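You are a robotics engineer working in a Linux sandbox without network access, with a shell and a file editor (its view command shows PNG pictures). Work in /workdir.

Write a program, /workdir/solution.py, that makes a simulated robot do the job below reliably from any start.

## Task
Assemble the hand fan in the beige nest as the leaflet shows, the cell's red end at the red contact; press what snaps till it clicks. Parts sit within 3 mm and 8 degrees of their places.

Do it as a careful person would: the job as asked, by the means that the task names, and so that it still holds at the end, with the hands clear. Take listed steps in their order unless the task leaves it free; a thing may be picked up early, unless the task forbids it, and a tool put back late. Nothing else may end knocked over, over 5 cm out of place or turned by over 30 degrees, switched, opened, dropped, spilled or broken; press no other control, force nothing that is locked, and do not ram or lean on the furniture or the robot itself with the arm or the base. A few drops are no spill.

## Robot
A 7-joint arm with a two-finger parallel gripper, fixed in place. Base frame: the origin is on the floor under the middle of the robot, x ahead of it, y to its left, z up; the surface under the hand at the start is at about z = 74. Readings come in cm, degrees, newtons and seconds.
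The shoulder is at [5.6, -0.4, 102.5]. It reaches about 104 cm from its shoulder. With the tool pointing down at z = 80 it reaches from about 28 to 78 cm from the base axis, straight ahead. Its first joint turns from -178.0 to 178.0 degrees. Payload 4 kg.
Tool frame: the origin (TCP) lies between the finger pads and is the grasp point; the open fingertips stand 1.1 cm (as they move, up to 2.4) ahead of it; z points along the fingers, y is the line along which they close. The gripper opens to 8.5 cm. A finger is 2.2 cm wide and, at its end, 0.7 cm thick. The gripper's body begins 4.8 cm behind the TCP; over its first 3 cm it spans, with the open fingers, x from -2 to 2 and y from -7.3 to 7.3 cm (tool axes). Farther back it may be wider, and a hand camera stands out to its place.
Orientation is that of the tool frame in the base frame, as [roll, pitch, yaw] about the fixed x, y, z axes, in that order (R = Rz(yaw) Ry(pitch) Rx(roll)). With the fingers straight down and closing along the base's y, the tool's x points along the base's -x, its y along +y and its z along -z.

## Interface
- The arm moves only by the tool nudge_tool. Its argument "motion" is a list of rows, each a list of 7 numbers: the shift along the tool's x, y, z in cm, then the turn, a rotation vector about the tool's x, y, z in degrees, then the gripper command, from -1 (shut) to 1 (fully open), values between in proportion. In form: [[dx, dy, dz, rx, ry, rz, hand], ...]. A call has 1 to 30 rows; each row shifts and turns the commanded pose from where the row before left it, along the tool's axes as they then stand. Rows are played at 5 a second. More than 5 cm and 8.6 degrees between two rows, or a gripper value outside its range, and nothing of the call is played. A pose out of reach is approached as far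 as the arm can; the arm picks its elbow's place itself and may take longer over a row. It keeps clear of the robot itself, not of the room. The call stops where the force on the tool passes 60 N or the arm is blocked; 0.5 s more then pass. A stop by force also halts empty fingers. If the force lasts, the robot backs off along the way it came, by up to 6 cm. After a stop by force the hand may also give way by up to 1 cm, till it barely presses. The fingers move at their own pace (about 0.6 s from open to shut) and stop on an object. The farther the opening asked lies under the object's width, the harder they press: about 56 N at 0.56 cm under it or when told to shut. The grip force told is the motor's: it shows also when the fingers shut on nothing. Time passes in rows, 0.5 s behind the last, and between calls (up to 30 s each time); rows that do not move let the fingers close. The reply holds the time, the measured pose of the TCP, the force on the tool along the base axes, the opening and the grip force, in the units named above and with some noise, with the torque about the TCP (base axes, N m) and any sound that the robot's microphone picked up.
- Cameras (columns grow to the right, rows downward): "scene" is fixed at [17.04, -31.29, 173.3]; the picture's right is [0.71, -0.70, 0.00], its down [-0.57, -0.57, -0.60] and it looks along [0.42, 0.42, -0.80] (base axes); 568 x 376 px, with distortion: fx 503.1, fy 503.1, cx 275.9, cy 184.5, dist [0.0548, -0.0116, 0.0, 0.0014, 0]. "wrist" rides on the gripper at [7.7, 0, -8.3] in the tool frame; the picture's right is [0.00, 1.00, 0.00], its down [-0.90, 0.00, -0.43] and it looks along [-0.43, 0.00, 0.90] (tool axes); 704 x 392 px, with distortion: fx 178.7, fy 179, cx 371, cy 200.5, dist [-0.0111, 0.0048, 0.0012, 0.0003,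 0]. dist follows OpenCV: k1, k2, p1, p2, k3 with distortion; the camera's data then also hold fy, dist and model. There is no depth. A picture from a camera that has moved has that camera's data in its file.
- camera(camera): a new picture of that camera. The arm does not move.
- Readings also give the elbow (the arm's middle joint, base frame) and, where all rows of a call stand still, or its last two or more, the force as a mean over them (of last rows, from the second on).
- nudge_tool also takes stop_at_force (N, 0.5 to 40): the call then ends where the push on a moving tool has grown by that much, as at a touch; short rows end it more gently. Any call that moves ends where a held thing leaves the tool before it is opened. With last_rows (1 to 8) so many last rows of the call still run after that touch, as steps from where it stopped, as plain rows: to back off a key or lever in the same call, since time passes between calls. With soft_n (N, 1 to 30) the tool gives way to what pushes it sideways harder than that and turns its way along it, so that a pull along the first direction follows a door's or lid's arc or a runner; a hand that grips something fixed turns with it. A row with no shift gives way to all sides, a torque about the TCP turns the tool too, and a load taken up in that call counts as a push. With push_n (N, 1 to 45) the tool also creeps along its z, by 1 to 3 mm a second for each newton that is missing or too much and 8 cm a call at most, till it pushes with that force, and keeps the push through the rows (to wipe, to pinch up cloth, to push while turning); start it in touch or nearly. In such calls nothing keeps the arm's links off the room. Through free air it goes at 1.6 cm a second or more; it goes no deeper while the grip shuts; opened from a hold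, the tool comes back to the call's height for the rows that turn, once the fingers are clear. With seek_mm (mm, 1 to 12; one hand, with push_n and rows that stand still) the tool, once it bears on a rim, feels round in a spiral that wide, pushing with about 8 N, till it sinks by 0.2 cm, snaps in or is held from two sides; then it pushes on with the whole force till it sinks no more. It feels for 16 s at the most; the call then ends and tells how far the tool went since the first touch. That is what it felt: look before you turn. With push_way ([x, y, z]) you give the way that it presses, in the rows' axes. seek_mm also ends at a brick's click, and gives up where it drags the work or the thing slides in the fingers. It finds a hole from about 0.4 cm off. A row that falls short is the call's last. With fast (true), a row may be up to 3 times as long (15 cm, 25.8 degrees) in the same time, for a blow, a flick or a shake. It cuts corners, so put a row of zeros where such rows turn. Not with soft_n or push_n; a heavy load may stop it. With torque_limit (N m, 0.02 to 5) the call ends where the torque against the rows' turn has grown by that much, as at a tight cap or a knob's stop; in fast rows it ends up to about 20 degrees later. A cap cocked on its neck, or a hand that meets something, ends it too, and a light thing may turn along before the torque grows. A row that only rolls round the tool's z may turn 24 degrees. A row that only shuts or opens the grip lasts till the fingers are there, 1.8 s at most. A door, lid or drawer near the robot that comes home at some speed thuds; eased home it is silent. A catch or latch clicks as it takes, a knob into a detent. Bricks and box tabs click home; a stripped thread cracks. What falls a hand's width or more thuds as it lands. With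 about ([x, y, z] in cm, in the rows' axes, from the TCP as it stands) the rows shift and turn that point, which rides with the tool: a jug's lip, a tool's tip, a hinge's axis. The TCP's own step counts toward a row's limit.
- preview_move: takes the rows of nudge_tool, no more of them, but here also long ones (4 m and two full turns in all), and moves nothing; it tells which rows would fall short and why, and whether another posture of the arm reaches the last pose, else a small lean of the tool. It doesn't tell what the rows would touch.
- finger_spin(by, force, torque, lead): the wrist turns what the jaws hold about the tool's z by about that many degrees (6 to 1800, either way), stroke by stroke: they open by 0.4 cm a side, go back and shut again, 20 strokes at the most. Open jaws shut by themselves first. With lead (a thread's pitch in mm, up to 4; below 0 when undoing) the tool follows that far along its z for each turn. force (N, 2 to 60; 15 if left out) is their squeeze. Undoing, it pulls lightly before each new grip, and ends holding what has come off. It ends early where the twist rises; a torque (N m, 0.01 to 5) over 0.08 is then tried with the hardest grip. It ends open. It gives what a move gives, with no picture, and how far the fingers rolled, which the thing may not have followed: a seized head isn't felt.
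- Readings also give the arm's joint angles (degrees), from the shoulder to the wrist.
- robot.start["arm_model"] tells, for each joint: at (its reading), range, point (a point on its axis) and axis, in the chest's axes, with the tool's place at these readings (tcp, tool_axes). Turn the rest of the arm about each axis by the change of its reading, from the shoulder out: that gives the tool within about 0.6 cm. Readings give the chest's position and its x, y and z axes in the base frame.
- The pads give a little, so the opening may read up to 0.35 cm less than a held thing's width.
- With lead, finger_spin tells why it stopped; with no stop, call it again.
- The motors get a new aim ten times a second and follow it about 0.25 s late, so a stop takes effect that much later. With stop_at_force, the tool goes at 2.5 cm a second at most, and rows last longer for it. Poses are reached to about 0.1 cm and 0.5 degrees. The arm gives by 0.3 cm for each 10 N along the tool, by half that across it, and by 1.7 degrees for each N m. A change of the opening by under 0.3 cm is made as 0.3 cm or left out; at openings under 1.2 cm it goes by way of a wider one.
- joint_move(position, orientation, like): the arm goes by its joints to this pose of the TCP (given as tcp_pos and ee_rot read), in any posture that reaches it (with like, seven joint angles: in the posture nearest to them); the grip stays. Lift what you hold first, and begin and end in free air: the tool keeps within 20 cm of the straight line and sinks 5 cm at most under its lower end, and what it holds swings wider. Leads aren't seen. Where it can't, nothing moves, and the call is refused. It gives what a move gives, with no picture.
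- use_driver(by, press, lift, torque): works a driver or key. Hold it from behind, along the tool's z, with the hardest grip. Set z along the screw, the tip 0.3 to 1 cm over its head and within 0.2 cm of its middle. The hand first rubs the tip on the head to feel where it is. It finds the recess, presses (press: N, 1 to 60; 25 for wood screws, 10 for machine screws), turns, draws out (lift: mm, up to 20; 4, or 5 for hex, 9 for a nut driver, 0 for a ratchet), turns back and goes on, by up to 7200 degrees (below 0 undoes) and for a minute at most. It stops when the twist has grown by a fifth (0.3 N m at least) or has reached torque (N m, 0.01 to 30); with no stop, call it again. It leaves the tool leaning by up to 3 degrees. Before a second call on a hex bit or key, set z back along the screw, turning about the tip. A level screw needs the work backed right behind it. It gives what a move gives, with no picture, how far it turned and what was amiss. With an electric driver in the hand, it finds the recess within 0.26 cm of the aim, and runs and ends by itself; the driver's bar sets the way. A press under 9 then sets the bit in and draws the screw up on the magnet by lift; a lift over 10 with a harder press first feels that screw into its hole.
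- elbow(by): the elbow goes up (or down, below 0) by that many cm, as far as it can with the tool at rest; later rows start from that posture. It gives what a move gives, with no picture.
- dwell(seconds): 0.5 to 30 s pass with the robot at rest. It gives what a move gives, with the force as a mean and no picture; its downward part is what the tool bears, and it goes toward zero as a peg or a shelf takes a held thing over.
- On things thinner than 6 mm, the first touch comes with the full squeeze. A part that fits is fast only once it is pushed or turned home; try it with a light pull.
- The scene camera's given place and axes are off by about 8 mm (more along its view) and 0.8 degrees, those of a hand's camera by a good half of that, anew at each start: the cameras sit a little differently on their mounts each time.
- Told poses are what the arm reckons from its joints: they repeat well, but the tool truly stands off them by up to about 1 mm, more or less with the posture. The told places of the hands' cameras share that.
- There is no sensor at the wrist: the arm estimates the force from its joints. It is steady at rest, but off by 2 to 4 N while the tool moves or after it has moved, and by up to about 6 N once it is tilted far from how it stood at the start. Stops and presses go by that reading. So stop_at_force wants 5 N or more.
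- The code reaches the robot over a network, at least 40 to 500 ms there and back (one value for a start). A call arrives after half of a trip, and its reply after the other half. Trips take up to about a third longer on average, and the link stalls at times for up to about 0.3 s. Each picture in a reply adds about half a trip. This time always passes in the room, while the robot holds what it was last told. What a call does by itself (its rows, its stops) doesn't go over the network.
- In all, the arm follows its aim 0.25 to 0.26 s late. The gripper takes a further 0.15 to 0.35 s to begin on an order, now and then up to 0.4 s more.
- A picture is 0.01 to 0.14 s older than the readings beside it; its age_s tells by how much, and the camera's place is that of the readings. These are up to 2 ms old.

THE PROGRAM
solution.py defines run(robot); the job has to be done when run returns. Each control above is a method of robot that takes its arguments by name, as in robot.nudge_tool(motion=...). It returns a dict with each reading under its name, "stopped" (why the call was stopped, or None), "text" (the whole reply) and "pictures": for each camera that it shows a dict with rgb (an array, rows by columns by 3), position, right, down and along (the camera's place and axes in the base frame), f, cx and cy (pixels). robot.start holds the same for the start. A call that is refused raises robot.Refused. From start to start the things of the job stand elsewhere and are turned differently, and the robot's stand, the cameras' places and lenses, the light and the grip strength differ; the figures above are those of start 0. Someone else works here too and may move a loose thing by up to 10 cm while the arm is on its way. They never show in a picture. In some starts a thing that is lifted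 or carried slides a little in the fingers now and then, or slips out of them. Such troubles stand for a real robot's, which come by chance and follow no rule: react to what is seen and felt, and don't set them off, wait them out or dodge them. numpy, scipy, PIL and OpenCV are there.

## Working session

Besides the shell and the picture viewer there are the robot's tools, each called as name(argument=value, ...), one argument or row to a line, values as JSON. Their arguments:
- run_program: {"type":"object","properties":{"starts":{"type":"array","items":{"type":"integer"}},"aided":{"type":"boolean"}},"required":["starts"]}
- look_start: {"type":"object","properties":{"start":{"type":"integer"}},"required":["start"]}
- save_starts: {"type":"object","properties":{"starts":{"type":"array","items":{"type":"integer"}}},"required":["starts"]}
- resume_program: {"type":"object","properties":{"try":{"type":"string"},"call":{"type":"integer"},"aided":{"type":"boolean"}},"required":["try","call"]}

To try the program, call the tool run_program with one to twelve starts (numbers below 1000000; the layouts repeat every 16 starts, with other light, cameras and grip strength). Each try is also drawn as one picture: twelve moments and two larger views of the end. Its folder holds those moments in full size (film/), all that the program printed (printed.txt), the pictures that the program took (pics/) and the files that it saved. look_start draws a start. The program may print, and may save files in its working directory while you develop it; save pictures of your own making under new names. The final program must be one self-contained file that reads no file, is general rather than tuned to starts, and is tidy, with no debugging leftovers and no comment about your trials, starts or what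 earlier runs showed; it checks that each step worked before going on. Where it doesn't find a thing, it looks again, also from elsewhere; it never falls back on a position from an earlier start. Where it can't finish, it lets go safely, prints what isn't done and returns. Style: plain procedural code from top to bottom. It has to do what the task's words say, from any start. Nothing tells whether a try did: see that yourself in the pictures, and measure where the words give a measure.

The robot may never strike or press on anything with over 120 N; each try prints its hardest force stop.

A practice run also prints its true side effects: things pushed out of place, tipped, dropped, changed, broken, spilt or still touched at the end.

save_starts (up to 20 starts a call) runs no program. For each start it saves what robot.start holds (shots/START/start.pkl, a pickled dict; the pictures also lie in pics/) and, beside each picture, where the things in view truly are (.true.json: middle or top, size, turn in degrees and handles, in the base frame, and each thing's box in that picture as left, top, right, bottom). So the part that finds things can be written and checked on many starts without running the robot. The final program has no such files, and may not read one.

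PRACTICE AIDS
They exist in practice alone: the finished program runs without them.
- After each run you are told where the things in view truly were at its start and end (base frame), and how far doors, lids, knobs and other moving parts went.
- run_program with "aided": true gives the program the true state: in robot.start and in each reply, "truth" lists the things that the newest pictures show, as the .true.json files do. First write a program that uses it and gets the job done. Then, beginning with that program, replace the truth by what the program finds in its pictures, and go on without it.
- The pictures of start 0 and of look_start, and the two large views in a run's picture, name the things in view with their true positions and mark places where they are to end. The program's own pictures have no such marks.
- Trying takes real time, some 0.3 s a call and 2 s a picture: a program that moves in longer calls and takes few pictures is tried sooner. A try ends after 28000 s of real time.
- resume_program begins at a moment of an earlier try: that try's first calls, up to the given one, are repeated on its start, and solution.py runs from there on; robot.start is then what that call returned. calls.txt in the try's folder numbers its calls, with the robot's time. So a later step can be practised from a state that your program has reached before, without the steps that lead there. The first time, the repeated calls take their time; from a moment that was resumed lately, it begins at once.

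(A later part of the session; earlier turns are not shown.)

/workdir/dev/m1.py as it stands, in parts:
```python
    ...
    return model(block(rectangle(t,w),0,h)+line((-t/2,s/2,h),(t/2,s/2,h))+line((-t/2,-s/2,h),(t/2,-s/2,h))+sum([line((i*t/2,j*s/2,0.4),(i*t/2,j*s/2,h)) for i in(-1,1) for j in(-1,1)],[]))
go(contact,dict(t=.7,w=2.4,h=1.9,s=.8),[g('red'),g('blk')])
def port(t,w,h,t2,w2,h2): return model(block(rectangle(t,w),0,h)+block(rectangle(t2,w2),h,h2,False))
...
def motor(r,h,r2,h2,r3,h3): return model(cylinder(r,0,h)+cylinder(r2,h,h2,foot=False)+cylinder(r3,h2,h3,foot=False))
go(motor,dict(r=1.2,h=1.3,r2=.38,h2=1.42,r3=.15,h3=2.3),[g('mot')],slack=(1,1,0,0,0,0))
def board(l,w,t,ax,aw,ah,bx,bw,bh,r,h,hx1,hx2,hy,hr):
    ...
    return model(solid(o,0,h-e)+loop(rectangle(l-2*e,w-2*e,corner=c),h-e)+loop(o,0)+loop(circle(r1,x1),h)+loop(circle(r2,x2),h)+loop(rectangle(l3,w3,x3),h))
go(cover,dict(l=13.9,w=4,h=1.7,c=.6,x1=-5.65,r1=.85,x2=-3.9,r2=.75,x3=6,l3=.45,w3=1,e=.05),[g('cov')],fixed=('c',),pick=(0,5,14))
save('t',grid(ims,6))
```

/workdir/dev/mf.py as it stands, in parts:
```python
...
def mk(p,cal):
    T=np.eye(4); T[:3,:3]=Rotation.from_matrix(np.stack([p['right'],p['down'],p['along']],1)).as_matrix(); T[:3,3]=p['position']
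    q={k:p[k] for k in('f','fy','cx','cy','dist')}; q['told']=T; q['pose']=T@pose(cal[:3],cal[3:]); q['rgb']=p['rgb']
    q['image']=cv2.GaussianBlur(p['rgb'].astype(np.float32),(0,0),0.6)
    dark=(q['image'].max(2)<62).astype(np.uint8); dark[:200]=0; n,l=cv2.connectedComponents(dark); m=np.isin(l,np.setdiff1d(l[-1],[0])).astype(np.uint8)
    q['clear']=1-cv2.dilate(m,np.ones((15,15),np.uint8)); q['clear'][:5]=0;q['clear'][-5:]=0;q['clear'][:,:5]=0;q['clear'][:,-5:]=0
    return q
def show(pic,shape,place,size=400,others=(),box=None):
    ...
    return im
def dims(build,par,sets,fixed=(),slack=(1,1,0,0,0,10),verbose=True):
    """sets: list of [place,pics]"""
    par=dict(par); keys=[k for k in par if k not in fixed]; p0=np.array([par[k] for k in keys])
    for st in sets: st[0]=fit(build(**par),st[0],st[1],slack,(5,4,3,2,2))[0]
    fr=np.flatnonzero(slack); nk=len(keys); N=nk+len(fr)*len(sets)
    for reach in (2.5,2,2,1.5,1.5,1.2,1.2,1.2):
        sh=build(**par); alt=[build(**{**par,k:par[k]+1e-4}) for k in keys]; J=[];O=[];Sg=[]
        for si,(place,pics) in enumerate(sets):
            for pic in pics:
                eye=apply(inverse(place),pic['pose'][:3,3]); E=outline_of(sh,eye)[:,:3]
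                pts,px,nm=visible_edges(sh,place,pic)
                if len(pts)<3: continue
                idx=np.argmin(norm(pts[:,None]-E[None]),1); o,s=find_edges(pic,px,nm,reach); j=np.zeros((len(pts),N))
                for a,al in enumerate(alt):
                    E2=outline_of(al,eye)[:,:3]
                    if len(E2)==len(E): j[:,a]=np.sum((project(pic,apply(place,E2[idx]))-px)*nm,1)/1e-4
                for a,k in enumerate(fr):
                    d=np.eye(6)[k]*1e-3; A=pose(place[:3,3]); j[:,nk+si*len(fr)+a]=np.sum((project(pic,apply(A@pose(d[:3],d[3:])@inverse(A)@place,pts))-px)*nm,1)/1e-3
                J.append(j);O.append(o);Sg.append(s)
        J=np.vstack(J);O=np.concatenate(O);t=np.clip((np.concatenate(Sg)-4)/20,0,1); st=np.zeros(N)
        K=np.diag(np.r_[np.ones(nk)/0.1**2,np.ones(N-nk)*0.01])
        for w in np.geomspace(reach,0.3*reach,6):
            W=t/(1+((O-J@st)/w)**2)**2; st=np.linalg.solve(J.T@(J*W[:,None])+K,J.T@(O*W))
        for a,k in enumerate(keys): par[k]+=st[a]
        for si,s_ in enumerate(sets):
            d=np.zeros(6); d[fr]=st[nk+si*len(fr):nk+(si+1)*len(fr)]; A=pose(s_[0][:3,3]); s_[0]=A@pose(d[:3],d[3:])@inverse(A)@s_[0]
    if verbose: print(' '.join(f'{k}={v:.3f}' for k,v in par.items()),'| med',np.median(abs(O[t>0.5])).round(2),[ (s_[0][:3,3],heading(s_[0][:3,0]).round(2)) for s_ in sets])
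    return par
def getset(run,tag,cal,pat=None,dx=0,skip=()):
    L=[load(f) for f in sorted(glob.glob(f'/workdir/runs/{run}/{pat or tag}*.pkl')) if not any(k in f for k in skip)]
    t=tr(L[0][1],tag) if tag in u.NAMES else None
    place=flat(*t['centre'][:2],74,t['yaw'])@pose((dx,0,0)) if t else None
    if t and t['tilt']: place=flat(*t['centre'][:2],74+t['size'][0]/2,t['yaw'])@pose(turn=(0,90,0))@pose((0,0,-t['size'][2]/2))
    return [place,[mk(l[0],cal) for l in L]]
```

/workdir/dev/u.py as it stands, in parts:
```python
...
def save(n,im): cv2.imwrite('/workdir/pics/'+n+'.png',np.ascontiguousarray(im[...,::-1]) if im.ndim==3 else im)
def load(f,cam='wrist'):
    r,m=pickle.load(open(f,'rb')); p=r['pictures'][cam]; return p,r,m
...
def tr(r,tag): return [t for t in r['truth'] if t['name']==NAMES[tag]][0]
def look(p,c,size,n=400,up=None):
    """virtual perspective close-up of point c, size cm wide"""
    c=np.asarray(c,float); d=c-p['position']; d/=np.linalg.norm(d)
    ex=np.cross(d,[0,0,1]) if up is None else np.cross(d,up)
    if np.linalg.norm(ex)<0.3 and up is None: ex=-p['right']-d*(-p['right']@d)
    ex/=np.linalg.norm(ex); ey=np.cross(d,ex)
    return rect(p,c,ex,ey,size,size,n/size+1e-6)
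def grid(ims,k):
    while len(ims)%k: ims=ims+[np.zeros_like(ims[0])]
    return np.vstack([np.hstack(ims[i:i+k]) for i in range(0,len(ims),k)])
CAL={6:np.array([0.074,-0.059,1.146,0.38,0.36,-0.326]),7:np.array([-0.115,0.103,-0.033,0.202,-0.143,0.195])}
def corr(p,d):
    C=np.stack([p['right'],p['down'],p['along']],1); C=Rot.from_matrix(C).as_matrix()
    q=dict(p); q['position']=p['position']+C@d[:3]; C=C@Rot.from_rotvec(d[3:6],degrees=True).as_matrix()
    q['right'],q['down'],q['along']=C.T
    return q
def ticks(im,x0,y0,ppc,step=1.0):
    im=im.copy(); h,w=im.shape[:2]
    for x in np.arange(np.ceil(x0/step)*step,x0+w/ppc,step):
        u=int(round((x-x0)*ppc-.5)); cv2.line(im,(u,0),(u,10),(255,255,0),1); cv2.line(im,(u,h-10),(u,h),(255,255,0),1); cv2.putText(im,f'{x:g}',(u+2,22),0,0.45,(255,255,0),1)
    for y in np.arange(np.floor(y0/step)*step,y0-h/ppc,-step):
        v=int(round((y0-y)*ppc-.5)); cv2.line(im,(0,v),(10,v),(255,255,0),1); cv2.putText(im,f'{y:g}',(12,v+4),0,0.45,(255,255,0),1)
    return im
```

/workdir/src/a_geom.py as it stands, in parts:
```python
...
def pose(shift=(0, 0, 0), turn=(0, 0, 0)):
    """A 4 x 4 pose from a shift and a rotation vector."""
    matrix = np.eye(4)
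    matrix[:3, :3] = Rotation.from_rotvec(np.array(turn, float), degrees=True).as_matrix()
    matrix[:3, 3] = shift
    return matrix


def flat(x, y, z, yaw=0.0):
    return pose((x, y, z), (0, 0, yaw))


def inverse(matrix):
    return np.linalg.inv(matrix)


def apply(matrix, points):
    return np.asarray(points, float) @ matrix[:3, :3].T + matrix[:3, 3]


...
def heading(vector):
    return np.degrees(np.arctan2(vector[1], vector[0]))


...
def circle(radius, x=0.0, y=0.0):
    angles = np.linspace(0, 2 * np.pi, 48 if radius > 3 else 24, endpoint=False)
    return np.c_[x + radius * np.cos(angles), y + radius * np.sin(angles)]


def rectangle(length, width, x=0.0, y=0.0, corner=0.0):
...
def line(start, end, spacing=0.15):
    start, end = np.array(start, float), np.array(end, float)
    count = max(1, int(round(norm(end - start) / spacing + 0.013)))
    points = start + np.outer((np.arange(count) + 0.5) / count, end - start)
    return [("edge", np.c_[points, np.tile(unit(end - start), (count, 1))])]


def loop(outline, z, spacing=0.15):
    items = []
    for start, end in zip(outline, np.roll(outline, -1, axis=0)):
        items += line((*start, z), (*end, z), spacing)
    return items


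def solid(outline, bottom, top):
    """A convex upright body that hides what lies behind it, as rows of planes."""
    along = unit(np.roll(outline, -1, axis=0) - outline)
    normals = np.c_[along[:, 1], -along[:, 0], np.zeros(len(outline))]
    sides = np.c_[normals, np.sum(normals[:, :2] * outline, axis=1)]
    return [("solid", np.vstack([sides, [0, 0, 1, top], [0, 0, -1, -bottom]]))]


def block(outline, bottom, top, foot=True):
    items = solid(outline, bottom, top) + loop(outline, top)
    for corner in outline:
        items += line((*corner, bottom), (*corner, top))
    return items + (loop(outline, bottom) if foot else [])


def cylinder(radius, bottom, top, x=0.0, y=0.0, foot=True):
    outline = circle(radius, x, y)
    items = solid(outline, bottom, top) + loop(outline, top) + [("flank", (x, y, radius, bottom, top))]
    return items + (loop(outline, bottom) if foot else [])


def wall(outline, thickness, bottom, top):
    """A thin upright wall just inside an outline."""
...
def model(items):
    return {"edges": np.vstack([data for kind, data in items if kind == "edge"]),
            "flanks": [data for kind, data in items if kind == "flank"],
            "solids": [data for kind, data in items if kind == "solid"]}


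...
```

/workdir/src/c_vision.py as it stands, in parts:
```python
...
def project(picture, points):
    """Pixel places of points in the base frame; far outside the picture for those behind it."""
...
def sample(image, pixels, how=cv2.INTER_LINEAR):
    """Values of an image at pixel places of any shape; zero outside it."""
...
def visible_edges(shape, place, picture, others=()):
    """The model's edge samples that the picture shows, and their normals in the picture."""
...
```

run_program(
  starts=[7],
  aided=true,
)

```text
start 7: the program ran to its end; ended at 285 s after 164 calls; force stops 0; side effects: none; picture: runs/008_start7/film.png
truly, at the start (base frame, cm): fan housing middle [39.7, 8.2, 75.5], turned -140.0 degrees; circuit board middle [76.6, -49.1, 74.9], turned -116.0 degrees; red contact middle [64.5, -11.1, 74.9], turned -99.0 degrees; black contact middle [71.2, -34.7, 74.9], turned 89.0 degrees; battery cell middle [67.1, -22.2, 74.9], turned 43.0 degrees; charging port middle [48.3, -32.0, 75.0], turned 138.0 degrees; fan motor middle [70.2, 2.1, 75.2], turned -103.0 degrees; small rotor middle [67.6, 15.8, 74.8], turned -117.0 degrees; front grille middle [59.3, 31.2, 75.0], turned -104.0 degrees; centre cap middle [70.1, -4.6, 74.6], turned 108.0 degrees; long cover middle [64.3, -35.9, 74.8], turned -107.0 degrees; speed knob middle [39.3, -11.2, 74.7], turned -130.0 degrees; power key middle [40.6, -23.1, 74.6], turned 99.0 degrees
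truly, at the end (base frame, cm): fan housing middle [39.7, 8.2, 75.5], turned -140.0 degrees; circuit board middle [76.6, -49.1, 74.9], turned -116.0 degrees; red contact middle [64.5, -11.1, 74.9], turned -99.0 degrees; black contact middle [71.2, -34.7, 74.9], turned 89.0 degrees; battery cell middle [67.1, -22.2, 74.9], turned 43.0 degrees; charging port middle [48.3, -32.0, 75.0], turned 138.0 degrees; fan motor middle [70.2, 2.1, 75.2], turned -103.0 degrees; small rotor middle [67.6, 15.8, 74.8], turned -117.0 degrees; centre cap middle [70.1, -4.6, 74.6], turned 108.0 degrees; long cover middle [64.3, -35.9, 74.8], turned -107.0 degrees; speed knob middle [39.3, -11.2, 74.7], turned -130.0 degrees; power key middle [40.6, -23.1, 74.6], turned 99.0 degrees; leaflet middle [86.7, -9.0, 87.3], turned -90.0 degrees
dth: 0.0
grip_force: 34.4
joint angles: [-15.1, 44.3, -12.4, 97.8, 13.7, 39.6, 85.9]
elbow: [34.11, -8.2, 132.71]
joints allow a turn about the tool's z of: [330.0, -130.0]
chest position: [0.01, -0.0, 102.49]
chest axes: [[1.0, 0.0, 0.0], [0.0, 1.0, 0.0], [0.0, 0.0, 1.0]]
stopped in row 10: the force on the tool changed by as much as was asked; the commanded pose now lies on the row's line, as far along as the tool got
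dwell [54.02, -5.96, 77.59] [-179.9, 0.1, 90.4] 63.6 [0.8, 0.7, 3.5] None
up [53.97, -5.98, 78.57] [-179.9, 0.1, 90.4] 64.7 [-0.4, -0.1, 0.2] None
touch [53.97, -5.97, 77.58] [-179.9, 0.0, 90.4] 67.3 [-0.3, 1.3, 2.3] stopped in row 9: the force on the tool changed by as much as was asked; the commanded pose now lies on the row's line, as far along as the tool got
time_s: 67.3
tcp_pos: [53.97, -5.97, 77.58]
ee_rot: [-179.9, 0.0, 90.4]
contact_force: [-0.3, 1.3, 2.3]
ft_torque: [-0.3, -0.07, -0.06]
gripper_width: 0.0
grip_force: 34.5
joint angles: [-15.2, 44.2, -12.5, 97.9, 13.8, 39.6, 85.8]
elbow: [34.1, -8.21, 132.68]
joints allow a turn about the tool's z of: [330.0, -130.0]
chest position: [0.01, -0.0, 102.49]
chest axes: [[1.0, 0.0, 0.0], [0.0, 1.0, 0.0], [0.0, 0.0, 1.0]]
stopped in row 9: the force on the tool changed by as much as was asked; the commanded pose now lies on the row's line, as far along as the tool got
dwell [53.96, -5.96, 77.58] [-179.9, 0.1, 90.4] 69.1 [-0.5, 1.5, 1.9] None
up [53.97, -5.96, 78.56] [-179.9, 0.1, 90.4] 70.2 [-1.1, 1.0, 0.3] None
touch [53.94, -6.0, 77.59] [-179.8, 0.0, 90.4] 75.8 [-1.1, 1.4, 3.9] stopped in row 25: the force on the tool changed by as much as was asked; the commanded pose now lies on the row's line, as far along as the tool got
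push [53.96, -6.0, 77.59] [-179.9, 0.0, 90.4] 78.2 [-2.6, 1.5, 9.3] None
dwell [53.96, -6.0, 77.59] [-179.9, 0.0, 90.4] 79.9 [-2.5, 1.6, 9.2] None
push [53.96, -6.0, 77.58] [-180.0, 0.0, 90.4] 82.2 [-9.2, 2.0, 30.7] None
dwell [53.96, -6.0, 77.58] [-180.0, 0.0, 90.4] 83.9 [-9.2, 1.9, 30.6] None
time_s: 83.9
tcp_pos: [53.96, -6.0, 77.58]
ee_rot: [-180.0, 0.0, 90.4]
contact_force: [-9.2, 1.9, 30.6]
mean force: [-9.23, 2.0, 30.6]
ft_torque: [-0.13, 0.04, -0.09]
gripper_width: 0.0
grip_force: 34.1
joint angles: [-15.3, 44.3, -12.7, 97.9, 14.0, 39.4, 85.7]
elbow: [34.09, -8.3, 132.69]
chest position: [-0.06, 0.01, 102.47]
chest axes: [[1.0, 0.0, 0.0007], [0.0, 1.0, -0.0001], [-0.0007, 0.0001, 1.0]]
up [53.93, -5.97, 78.23] [-179.9, 0.1, 90.4] 85.4 [-1.0, 0.8, 1.8] None
```

```bash
cd /workdir && head -40 runs/008_start7/printed.txt | cut -c1-220 | grep -v "^chest\|^elbow\|^joint"; ls runs/008_start7/*.pkl | wc -l
```

```text
[55, -10, 90] [55.09, -10.01, 90.07] [-179.9, -0.1, -89.8] 9.7 [0.1, 1.0, 0.8] None
[55, -10, 90] [54.95, -10.01, 90.0] [-179.9, -0.1, -89.8] 11.2 [0.9, 0.1, 1.3] None
[55, -10, 90] [55.05, -9.97, 90.01] [179.8, 0.3, -90.3] 12.8 [0.6, 1.0, 2.0] None
[55, -10, 90] [55.04, -10.04, 89.99] [-179.8, -0.1, -89.8] 14.2 [1.0, 0.8, 1.8] None
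[55, 0, 85] [54.94, 0.05, 84.97] [179.9, 0.0, 0.0] 17.9 [0.1, 0.8, 1.6] None
[55, 0, 85] [55.02, 0.03, 85.02] [179.9, 0.0, 0.0] 19.5 [0.4, 1.6, 1.0] None
[55, 0, 85] [55.01, 0.03, 85.01] [179.9, 0.0, 0.0] 21.0 [0.3, 1.4, 2.2] None
[55, 0, 85] [55.05, -0.03, 84.97] [-179.7, 0.3, 0.0] 22.5 [-0.5, 2.7, 1.9] None
[50, -5, 80] [49.92, -5.02, 80.01] [179.7, -0.3, 89.9] 28.3 [0.7, -0.1, 0.6] None
[50, -5, 80] [50.05, -4.98, 79.92] [-179.9, 0.1, 90.0] 29.8 [0.1, 0.3, 0.6] None
[50, -5, 80] [49.95, -5.09, 80.06] [-179.9, 0.1, 90.0] 31.3 [-0.6, 0.2, 0.6] None
[50, -5, 80] [50.02, -4.95, 79.95] [-179.9, 0.1, 90.0] 32.8 [-0.8, -0.2, 2.1] None
touch [54.0, -5.96, 77.59] [-179.8, 0.0, 90.4] 61.9 [0.4, 0.7, 4.0] stopped in row 10: the force on the tool changed by as much as was asked; the commanded pose now lies on the row's line, as far along as the tool got
time_s: 61.9
tcp_pos: [54.0, -5.96, 77.59]
ee_rot: [-179.8, 0.0, 90.4]
contact_force: [0.4, 0.7, 4.0]
ft_torque: [-0.14, 0.04, -0.19]
gripper_width: 0.0
grip_force: 34.4
stopped in row 10: the force on the tool changed by as much as was asked; the commanded pose now lies on the row's line, as far along as the tool got
dwell [54.02, -5.96, 77.59] [-179.9, 0.1, 90.4] 63.6 [0.8, 0.7, 3.5] None
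up [53.97, -5.98, 78.57] [-179.9, 0.1, 90.4] 64.7 [-0.4, -0.1, 0.2] None
touch [53.97, -5.97, 77.58] [-179.9, 0.0, 90.4] 67.3 [-0.3, 1.3, 2.3] stopped in row 9: the force on the tool changed by as much as was asked; the commanded pose now lies on the row's line, as far along as the tool got
time_s: 67.3
tcp_pos: [53.97, -5.97, 77.58]
ee_rot: [-179.9, 0.0, 90.4]
contact_force: [-0.3, 1.3, 2.3]
ft_torque: [-0.3, -0.07, -0.06]
gripper_width: 0.0
grip_force: 34.5
35
```

```bash
cd /workdir
cd dev && python3 - <<'E'
from mf import *
ims=[]
for w in (8.5,6,4,2.4,0.7,0):
    p,r,m=load(f'/workdir/runs/008_start7/fin{w}.pkl'); print(m['gripper_width'])
    ims.append(cv2.resize(np.clip((p['rgb'][190:392,231:511]/255.)**0.6*255,0,255).astype(np.uint8),None,fx=2.2,fy=2.2,interpolation=cv2.INTER_CUBIC))
save('t',grid(ims,3))
ims=[]
for tag,k,sz in(('gri',0,11),('gri',4,11),('gri',9,11),('gri',9,5),('rot',0,9),('rot',8,9),('rot',9,5),('cel',0,8),('cel',4,6),('cel',6,6),('cel',5,8),('cov',6,6)):
    f=f'/workdir/runs/008_start7/{tag}0_{k}.pkl'
    if not os.path.exists(f): print(f); continue
    p,r,m=load(f); ims.append(u.look(u.corr(p,CAL[7]),tr(r,tag)['centre'],sz,450))
save('t2',grid(ims,4))
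print([os.path.basename(f) for f in sorted(glob.glob('/workdir/runs/008_start7/*.pkl'))])
E
```

```text
8.52
6.0
4.0
2.4
0.64
0.0
/workdir/runs/008_start7/gri0_9.pkl
/workdir/runs/008_start7/gri0_9.pkl
/workdir/runs/008_start7/rot0_9.pkl
/workdir/runs/008_start7/cel0_4.pkl
['cel0_0.pkl', 'cel0_1.pkl', 'cel0_2.pkl', 'cel0_3.pkl', 'cel0_5.pkl', 'cel0_6.pkl', 'cov0_0.pkl', 'cov0_1.pkl', 'cov0_2.pkl', 'cov0_6.pkl', 'cov0_7.pkl', 'fin0.7.pkl', 'fin0.pkl', 'fin1.5.pkl', 'fin2.4.pkl', 'fin4.pkl', 'fin6.pkl', 'fin8.5.pkl', 'gri0_0.pkl', 'gri0_1.pkl', 'gri0_11.pkl', 'gri0_2.pkl', 'gri0_3.pkl', 'gri0_4.pkl', 'gri0_5.pkl', 'gri0_6.pkl', 'gri0_7.pkl', 'gri0_8.pkl', 'rot0_0.pkl', 'rot0_1.pkl', 'rot0_11.pkl', 'rot0_2.pkl', 'rot0_4.pkl', 'rot0_7.pkl', 'rot0_8.pkl']
```

View /workdir/pics/t.png

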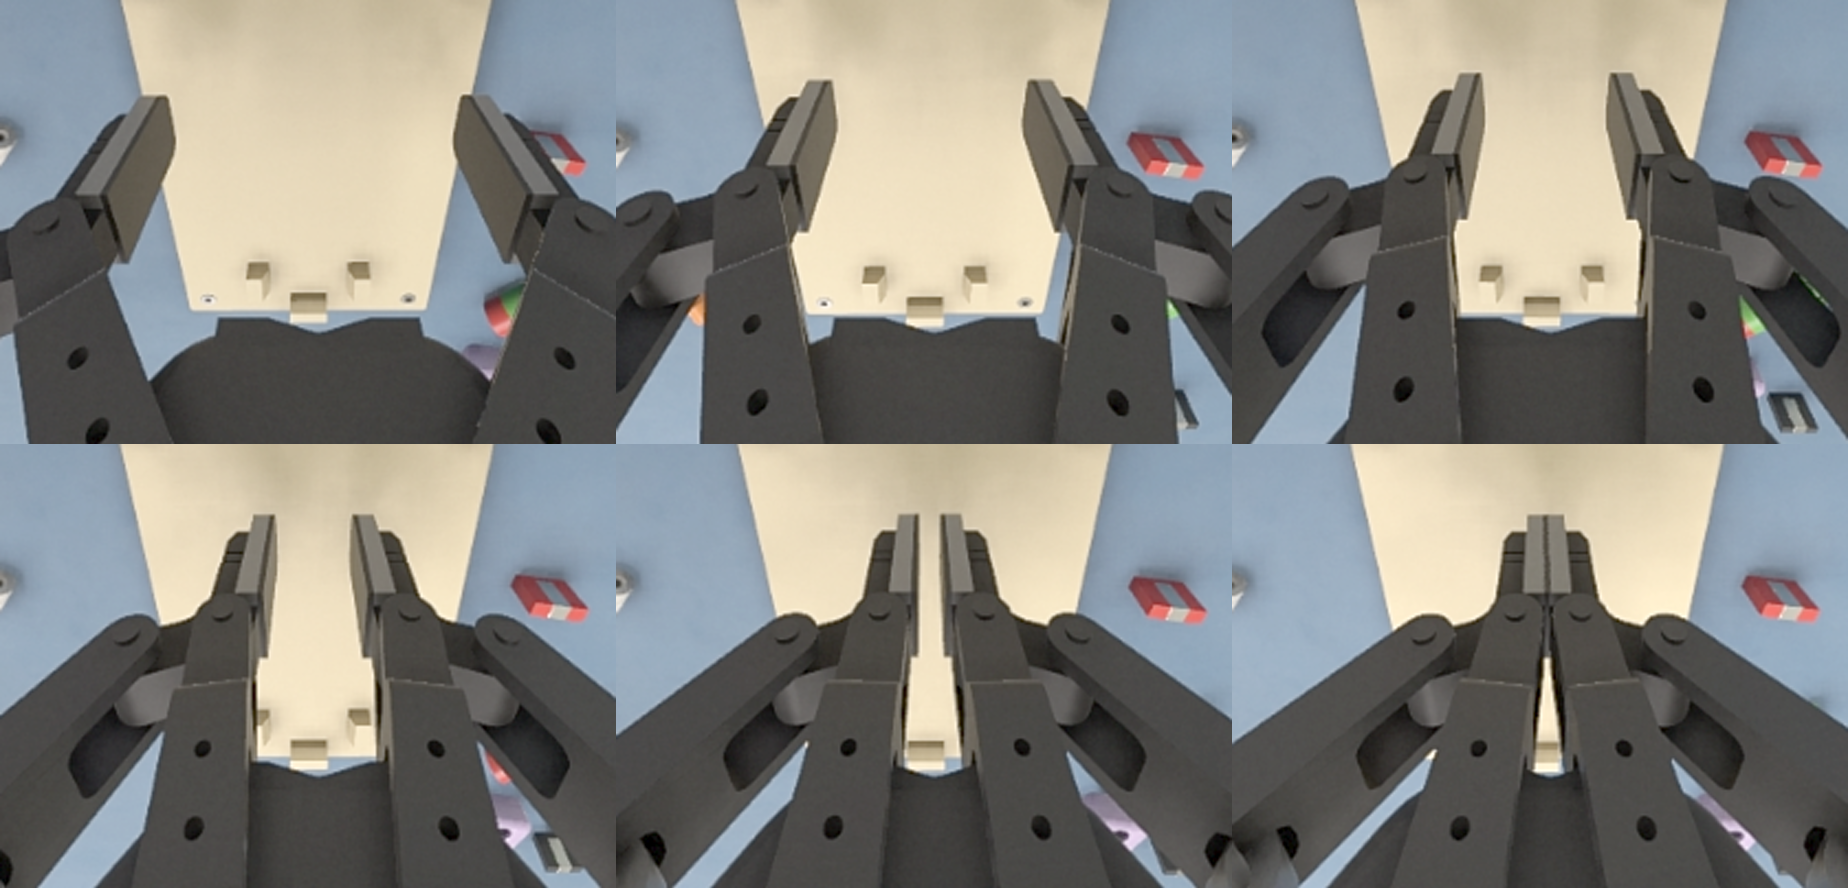

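View /workdir/pics/t2.png

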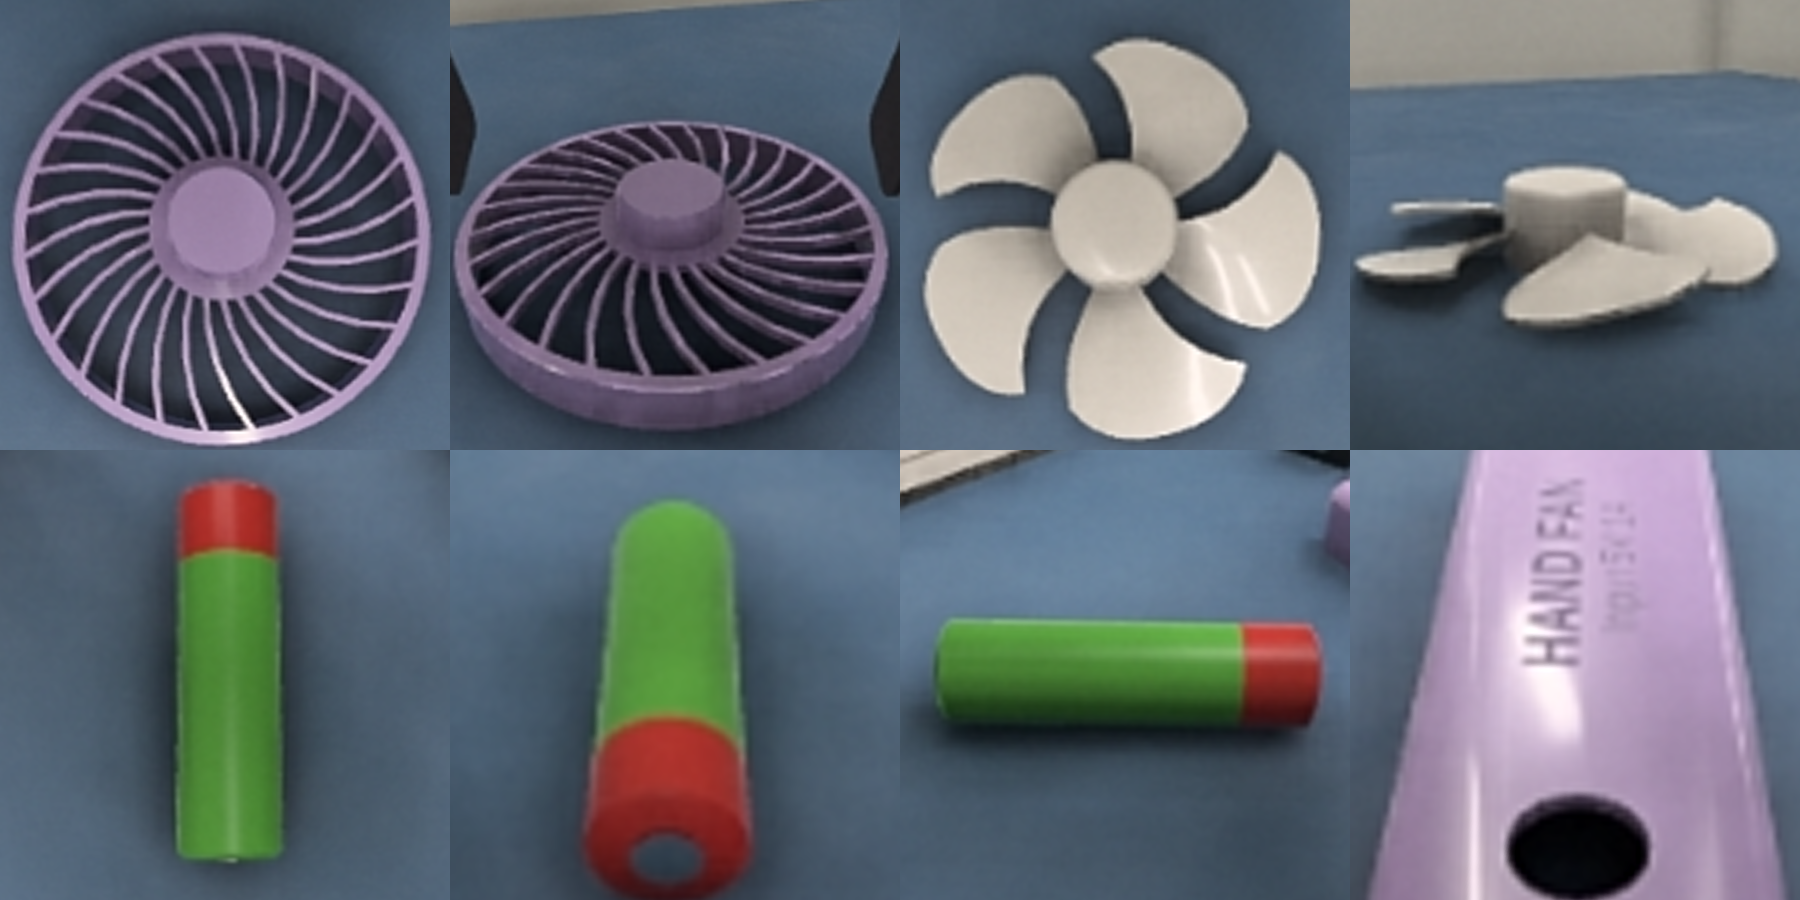

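```bash
cd /workdir && cat >> src/c_vision.py <<'E'
def search(shape, starts, picture, span, step, others=()):
    """The starts, each shifted over the table to where its edges agree best with the picture; best first."""
    if "tensor" not in picture:
        across, down = (cv2.Sobel(picture["image"], cv2.CV_32F, i, 1 - i) / 8 for i in (1, 0))
        products = [np.sum(a * b, axis=2) for a, b in ((across, across), (across, down), (down, down))]
        picture["tensor"] = cv2.GaussianBlur(np.dstack(products), (0, 0), 0.8)
    steps = np.arange(-round(span / step), round(span / step) + 1) * step
    shifts = np.array([(x, y, 0) for x in steps for y in steps])
    results = []
    for start in starts:
        points, _, normals = visible_edges(shape, start, picture, others)
        if len(points) < 8:
            continue
        some = slice(None, None, 1 + len(points) // 200)
        nx, ny = normals[some].T
        xx, xy, yy = np.moveaxis(sample(picture["tensor"], project(picture, apply(start, points[some]) + shifts[:, None])), 2, 0)
        across = np.maximum(xx * nx * nx + 2 * xy * nx * ny + yy * ny * ny, 0)
        contrast = np.maximum(np.sqrt(across) - np.sqrt(np.maximum(xx + yy - across, 0)), 0)
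        scores = np.mean(contrast / (contrast + 10), axis=1)
        results.append((scores.max(), pose(shifts[scores.argmax()]) @ start))
    return [place for _, place in sorted(results, key=lambda result: -result[0])]


E
python3 - <<'E'
s=open('/workdir/dev/mf.py').read()
s=s.replace("N=nk+len(fr)*len(sets)\n","N0=nk+len(fr)*len(sets); allp=[p for st in sets for p in st[1]]; N=N0+3*len(allp); dv=np.zeros(3*len(allp))\n")
s=s.replace("                J.append(j)","""                pi=[k for k,q in enumerate(allp) if q is pic][0]
                for a in range(3): j[:,N0+3*pi+a]=-np.sum((project(pic,apply(place,pts)+np.eye(3)[a]*1e-3)-px)*nm,1)/1e-3
                J.append(j)""")
s=s.replace("np.ones(N-nk)*0.01])","np.ones(N0-nk)*0.01,np.ones(N-N0)/view**2])").replace("verbose=True)","verbose=True,view=0.01)")
s=s.replace("st=np.linalg.solve(J.T@(J*W[:,None])+K,J.T@(O*W))","st=np.linalg.solve(J.T@(J*W[:,None])+K,J.T@(O*W)-K@np.r_[np.zeros(N0),dv])")
s=s.replace("        for a,k in enumerate(keys): par[k]+=st[a]\n","""        for a,k in enumerate(keys): par[k]+=st[a]
        dv+=st[N0:]
        for a,q in enumerate(allp): q['pose']=pose(st[N0+3*a:N0+3*a+3])@q['pose']
""").replace("'| med',","'| dv',dv.reshape(-1,3).std(0),'med',").replace("slack=(1,1,0,0,0,10),verbose","slack=(1,1,.1,0,0,10),verbose").replace("heading(s_[0][:3,0]).round(2)","float(heading(s_[0][:3,0]).round(2))")
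open('/workdir/dev/mf.py','w').write(s)
s=open('/workdir/dev/m1.py').read()
s=s.replace("(1,1,0,0,0,10)","(1,1,.1,0,0,10)").replace("(1,1,0,0,0,0)","(1,1,.1,0,0,0)").replace("save('t',grid(ims,6))","")
s=s.replace("[g('cov')],","[g('cov'),getset('008_start7','cov',CAL[7])],").replace("[g('red'),g('blk')]","[g('red'),g('blk'),getset('007_start7','red',CAL[7])][:2]")
open('/workdir/dev/m1.py','w').write(s)
E
cat > dev/m2.py <<'E'
from mf import *
ims=[]
def go(build,par,sets,fixed=(),slack=(1,1,.1,0,0,10),pick=(0,4,5),**k):
    par=dims(build,par,sets,fixed,slack,**k)
    for k in pick: ims.append(show(sets[0][1][k%len(sets[0][1])],build(**par),sets[0][0],480))
    return par
g=lambda tag,**k:getset('008_start7',tag,CAL[7],**k)
def grille(R,H,Ri,r,h,h0): return model(wall(circle(R),0.3,0,H)+loop(circle(R),H,.3)+loop(circle(R),0,.3)+[('flank',(0,0,R,0,H))]+cylinder(r,h0,h,foot=False))
go(grille,dict(R=5,H=1.25,Ri=4.7,r=1.2,h=2.1,h0=1.3),[g('gri')],fixed=('Ri','h0'),slack=(1,1,.1,0,0,0),pick=(0,5))
B=np.array([(0.38,1.3),(0.42,1.9),(0.34,2.44),(0.04,3.04),(-0.4,3.48),(0.04,3.8),(0.64,3.86),(1.54,3.54),(2.34,2.88),(2.7,2.14),(2.44,1.34),(1.84,0.64),(1.24,0.34)])*1.03
def rotor(r,h,**b):
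    P=np.array([[b[f'x{i}'],b[f'y{i}'],b[f'z{i}']] for i in range(len(B))]); it=solid(circle(r),0,h)+loop(circle(r),h)+[('flank',(0,0,r,1.1,h))]
    for k in range(5):
        Q=apply(flat(0,0,0,72*k),P)
        for a,c in zip(Q,Q[1:]): it+=line(a,c,0.25)
    return model(it)
par=dict(r=1.12,h=1.65)
for i,(x,y) in enumerate(B): par.update({f'x{i}':x,f'y{i}':y,f'z{i}':0.4+0.7*i/12})
sets=[g('rot'),getset('007_start6','rot',CAL[6])]
for st in sets: st[0]=search(rotor(**par),[st[0]@flat(0,0,0,a) for a in range(0,72,3)],st[1][0],0.3,0.1)[0]
for _ in range(2): par=dims(rotor,par,sets,verbose=False)
par=go(rotor,par,sets,pick=(0,4,5))
print(np.array([[par[f'x{i}'],par[f'y{i}'],par[f'z{i}']] for i in range(len(B))]).round(2).tolist())
def cell(r,l,b): return model(cylinder(r,-l/2,l/2)+loop(circle(r),b))
st=g('cel'); st[0]=st[0]@pose((0,0,.9),(0,-90,0))
go(cell,dict(r=.9,l=6.5,b=2.0),[st],pick=(0,4))
def housing(R,H,x1,w,h,c,rc,hc,ri,xb,wb):
    o=rectangle(x1-5,w,(x1+5)/2,corner=c)
    return model(wall(circle(R),0.25,0,H)+loop(circle(R),H,.3)+loop(circle(R),0,.3)+[('flank',(0,0,R,0,H))]+solid(o,0,h)+loop(o,h,.3)+loop(o,0.1,.3)+loop(circle(rc),hc)+loop(circle(ri),hc)+solid(rectangle(xb-4.6,wb,(xb+4.6)/2),0,H)+line((xb,-wb/2,H),(xb,wb/2,H)))
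go(housing,dict(R=5,H=2.7,x1=19,w=4,h=.9,c=.6,rc=1.45,hc=.7,ri=1.25,xb=5.05,wb=4),[getset('007_start6','hou',CAL[6],dx=-7),getset('007_start7','hou',CAL[7],dx=-7,skip=('hou3','hou2_6','hou2_7'))],fixed=('c',),pick=(0,5,13,20,29))
def nest(l,w,h): return model(block(rectangle(l,w),0,h))
st=getset('007_start7','nest',CAL[7]); st[0]=flat(53.71,-9.06,74,-90)
s6=getset('007_start6','nest',CAL[6]); s6[0]=flat(53.68,6.16,74,-90)
go(nest,dict(l=27.6,w=13.4,h=1.2),[st,s6],pick=())
save('t',grid(ims,4))
E
cd dev && python3 m1.py && python3 m2.py | cut -c1-420
```

```text
t=0.717 w=2.402 h=1.802 s=0.789 | dv [0.004 0.004 0.001] med 0.21 [(array([62.773, -9.412, 74.157]), 88.2), (array([65.146, -5.148, 74.142]), 113.01)]
t=1.022 w=1.624 h=1.286 t2=0.260 w2=0.795 h2=1.883 | dv [0.002 0.002 0.001] med 0.23 [(array([ 51.087, -22.837,  74.165]), -38.1)]
r=1.142 h=1.286 r2=0.405 h2=1.458 r3=0.138 h3=2.345 | dv [0.004 0.003 0.002] med 0.25 [(array([60.274, 39.682, 73.991]), 38.0)]
l=3.240 w=2.900 t=-0.006 ax=-0.854 aw=1.089 ah=0.884 bx=0.852 bw=1.130 bh=0.924 r=0.164 h=1.751 hx1=-1.159 hx2=1.166 hy=1.058 hr=0.221 | dv [0.007 0.004 0.001] med 0.32 [(array([ 43.904, -35.832,  74.065]), 111.9)]
r=1.583 h=1.164 | dv [0.002 0.002 0.001] med 0.3 [(array([ 53.185, -12.274,  74.009]), -85.0)]
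r=0.697 h=1.963 | dv [0.002 0.003 0.   ] med 0.28 [(array([ 42.728, -13.239,  74.794]), -25.34)]
r=0.590 h=1.549 | dv [0.001 0.002 0.001] med 0.3 [(array([ 41.196, -25.001,  74.69 ]), 107.73)]
l=13.987 w=4.134 h=1.540 c=0.600 x1=-5.732 r1=0.801 x2=-4.034 r2=0.697 x3=5.957 l3=0.366 w3=0.914 e=0.104 | dv [0.015 0.008 0.004] med 0.18 [(array([41.221, -2.909, 74.242]), -59.99), (array([ 64.168, -35.938,  74.226]), -107.22)]
R=4.994 H=1.132 Ri=4.700 r=1.206 h=2.061 h0=1.300 | dv [0.003 0.002 0.003] med 0.15 [(array([59.204, 31.139, 74.125]), -104.0)]
r=1.186 h=1.690 x0=0.262 y0=1.265 z0=0.953 x1=0.260 y1=2.045 z1=0.941 x2=0.139 y2=2.551 z2=0.940 x3=-0.104 y3=3.057 z3=0.938 x4=-0.599 y4=3.606 z4=0.957 x5=0.030 y5=3.994 z5=0.849 x6=0.837 y6=4.050 z6=0.711 x7=1.864 y7=3.693 z7=0.550 x8=2.547 y8=3.098 z8=0.401 x9=2.792 y9=2.271 z9=0.284 x10=1.803 y10=1.072 z10=0.304 x11=2.347 y11=0.548 z11=0.932 x12=1.359 y12=0.142 z12=0.951 | dv [0.002 0.002 0.002] med 0.18 [(array(
[[0.26, 1.26, 0.95], [0.26, 2.05, 0.94], [0.14, 2.55, 0.94], [-0.1, 3.06, 0.94], [-0.6, 3.61, 0.96], [0.03, 3.99, 0.85], [0.84, 4.05, 0.71], [1.86, 3.69, 0.55], [2.55, 3.1, 0.4], [2.79, 2.27, 0.28], [1.8, 1.07, 0.3], [2.35, 0.55, 0.93], [1.36, 0.14, 0.95]]
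r=0.907 l=6.281 b=1.918 | dv [0.004 0.004 0.002] med 0.15 [(array([ 67.011, -22.213,  74.983]), 42.79)]
R=4.996 H=2.516 x1=18.973 w=3.991 h=0.907 c=0.600 rc=1.512 hc=0.712 ri=1.232 xb=5.037 wb=4.000 | dv [0.006 0.006 0.003] med 0.22 [(array([41.883, 18.968, 74.153]), 127.71), (array([44.993, 12.597, 74.144]), -140.29)]
l=27.725 w=13.530 h=0.000 | dv [0.011 0.012 0.011] med 0.08 [(array([53.705, -9.063, 75.187]), -90.02), (array([53.671,  6.146, 75.199]), -89.95)]
```

View /workdir/pics/t.png

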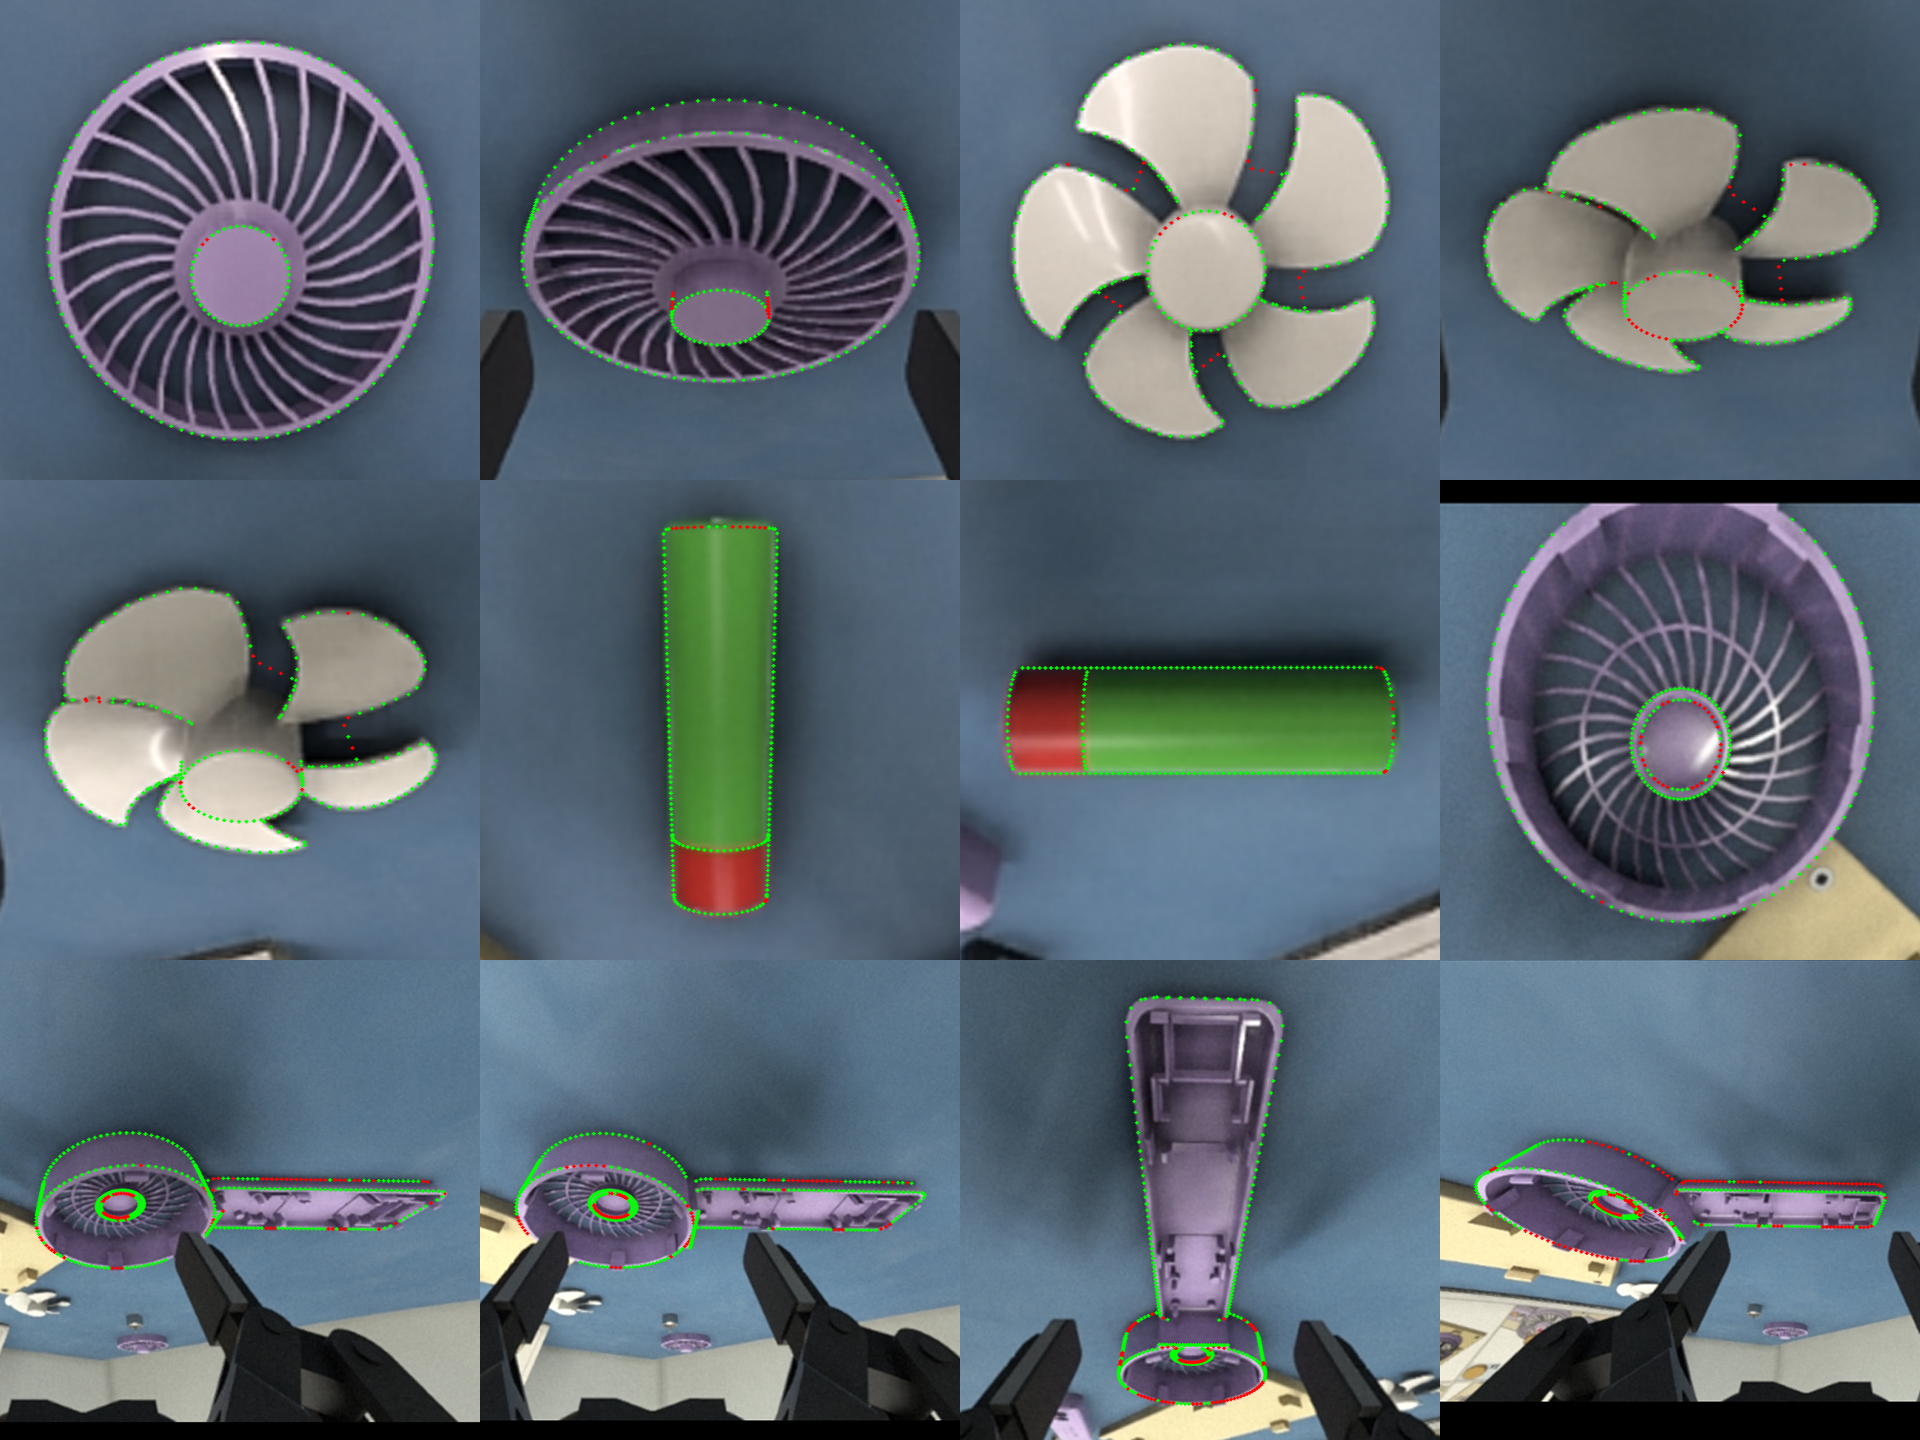

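```bash
cd /workdir
cd dev && cat > m3.py <<'E'
from mf import *
def stack(pics,place,c,w,h,ppc,sig=5):
    gx,gy=np.meshgrid((np.arange(int(w*ppc))+.5)/ppc-w/2+c[0],c[1]+h/2-(np.arange(int(h*ppc))+.5)/ppc)
    X=apply(place,np.dstack([gx,gy,gx*0+c[2]])); acc=0;W=0
    for p in pics:
        uv=project(p,X); d=X-p['pose'][:3,3]
        wt=np.exp(-(np.hypot(d[...,0],d[...,1])/sig)**2)*sample(cv2.blur(p['clear'].astype(np.float32),(9,9)),uv)**4
        acc=acc+sample(p['rgb'],uv,cv2.INTER_CUBIC)*wt[...,None]; W=W+wt
    im=acc/(W[...,None]+1e-12); im=im+1.2*(im-cv2.GaussianBlur(im,(0,0),ppc*.1))
    return u.ticks(np.clip(im,0,255).astype(np.uint8),c[0]-w/2,c[1]+h/2,ppc,0.5)
if __name__=='__main__':
  st=getset('007_start6','hou',CAL[6]); H=flat(41.883,18.968,74.07,127.71)
  ims=[stack(st[1],H,(8,0,1.1),6,4.2,150,7),stack(st[1],H,(16.4,0,1.1),6,4.2,150,7)]
  st=getset('007_start7','nest',CAL[7]); N=flat(53.705,-9.063,75.2,-90.02)
  ims+=[stack(st[1],N,(-10,2.7,0.0),9,6.3,100,9),stack(st[1],N,(9.5,0,0.0),9,6.3,100,9)]
  save('t',grid(ims,2))
  # fingers
  MOUNT=np.eye(4); MOUNT[:3,:3]=Rotation.from_euler('xyz',(-25.49,0,90),degrees=True).as_matrix(); MOUNT[:3,3]=(7.67,0,-8.38)
  for w in (8.5,6,4,2.4,1.5,0.7):
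    p,r,m=load(f'/workdir/runs/008_start7/fin{w}.pkl'); q=mk(p,CAL[7]); q['clear'][:]=1; T=q['told']@inverse(MOUNT)
    def fing(w,z,t,x):
        it=[]
        for s in(-1,1): it+=line((x,s*w/2,z),(x,s*(w/2+t),z),.1)+line((x,s*w/2,z),(-.6,s*w/2,z))+line((-x,s*w/2,z-.8),(-x,s*w/2,z-3))+line((x,s*(w/2+t),z),(x,s*(w/2+t),z-.5),.1)
        return model(it)
    print(m['gripper_width'],end=' '); dims(fing,dict(w=m['gripper_width'],z=2.4-1.3*(w/8.5)**2,t=.7,x=1.1),[[T,[q]]],fixed=('x',),slack=(1e-4,0,0,0,0,0),view=1e-4)
E
python3 m3.py | cut -c1-60
```

```text
8.52 w=8.512 z=0.986 t=0.636 x=1.100 | dv [0. 0. 0.] med 0.0
6.0 w=6.020 z=1.770 t=0.614 x=1.100 | dv [0. 0. 0.] med 0.05
4.0 w=4.026 z=1.799 t=0.637 x=1.100 | dv [0. 0. 0.] med 0.08
2.4 w=2.436 z=2.330 t=0.637 x=1.100 | dv [0. 0. 0.] med 0.07
1.52 w=1.530 z=2.256 t=0.637 x=1.100 | dv [0. 0. 0.] med 0.0
0.64 w=0.678 z=2.356 t=0.634 x=1.100 | dv [0. 0. 0.] med 0.0
```

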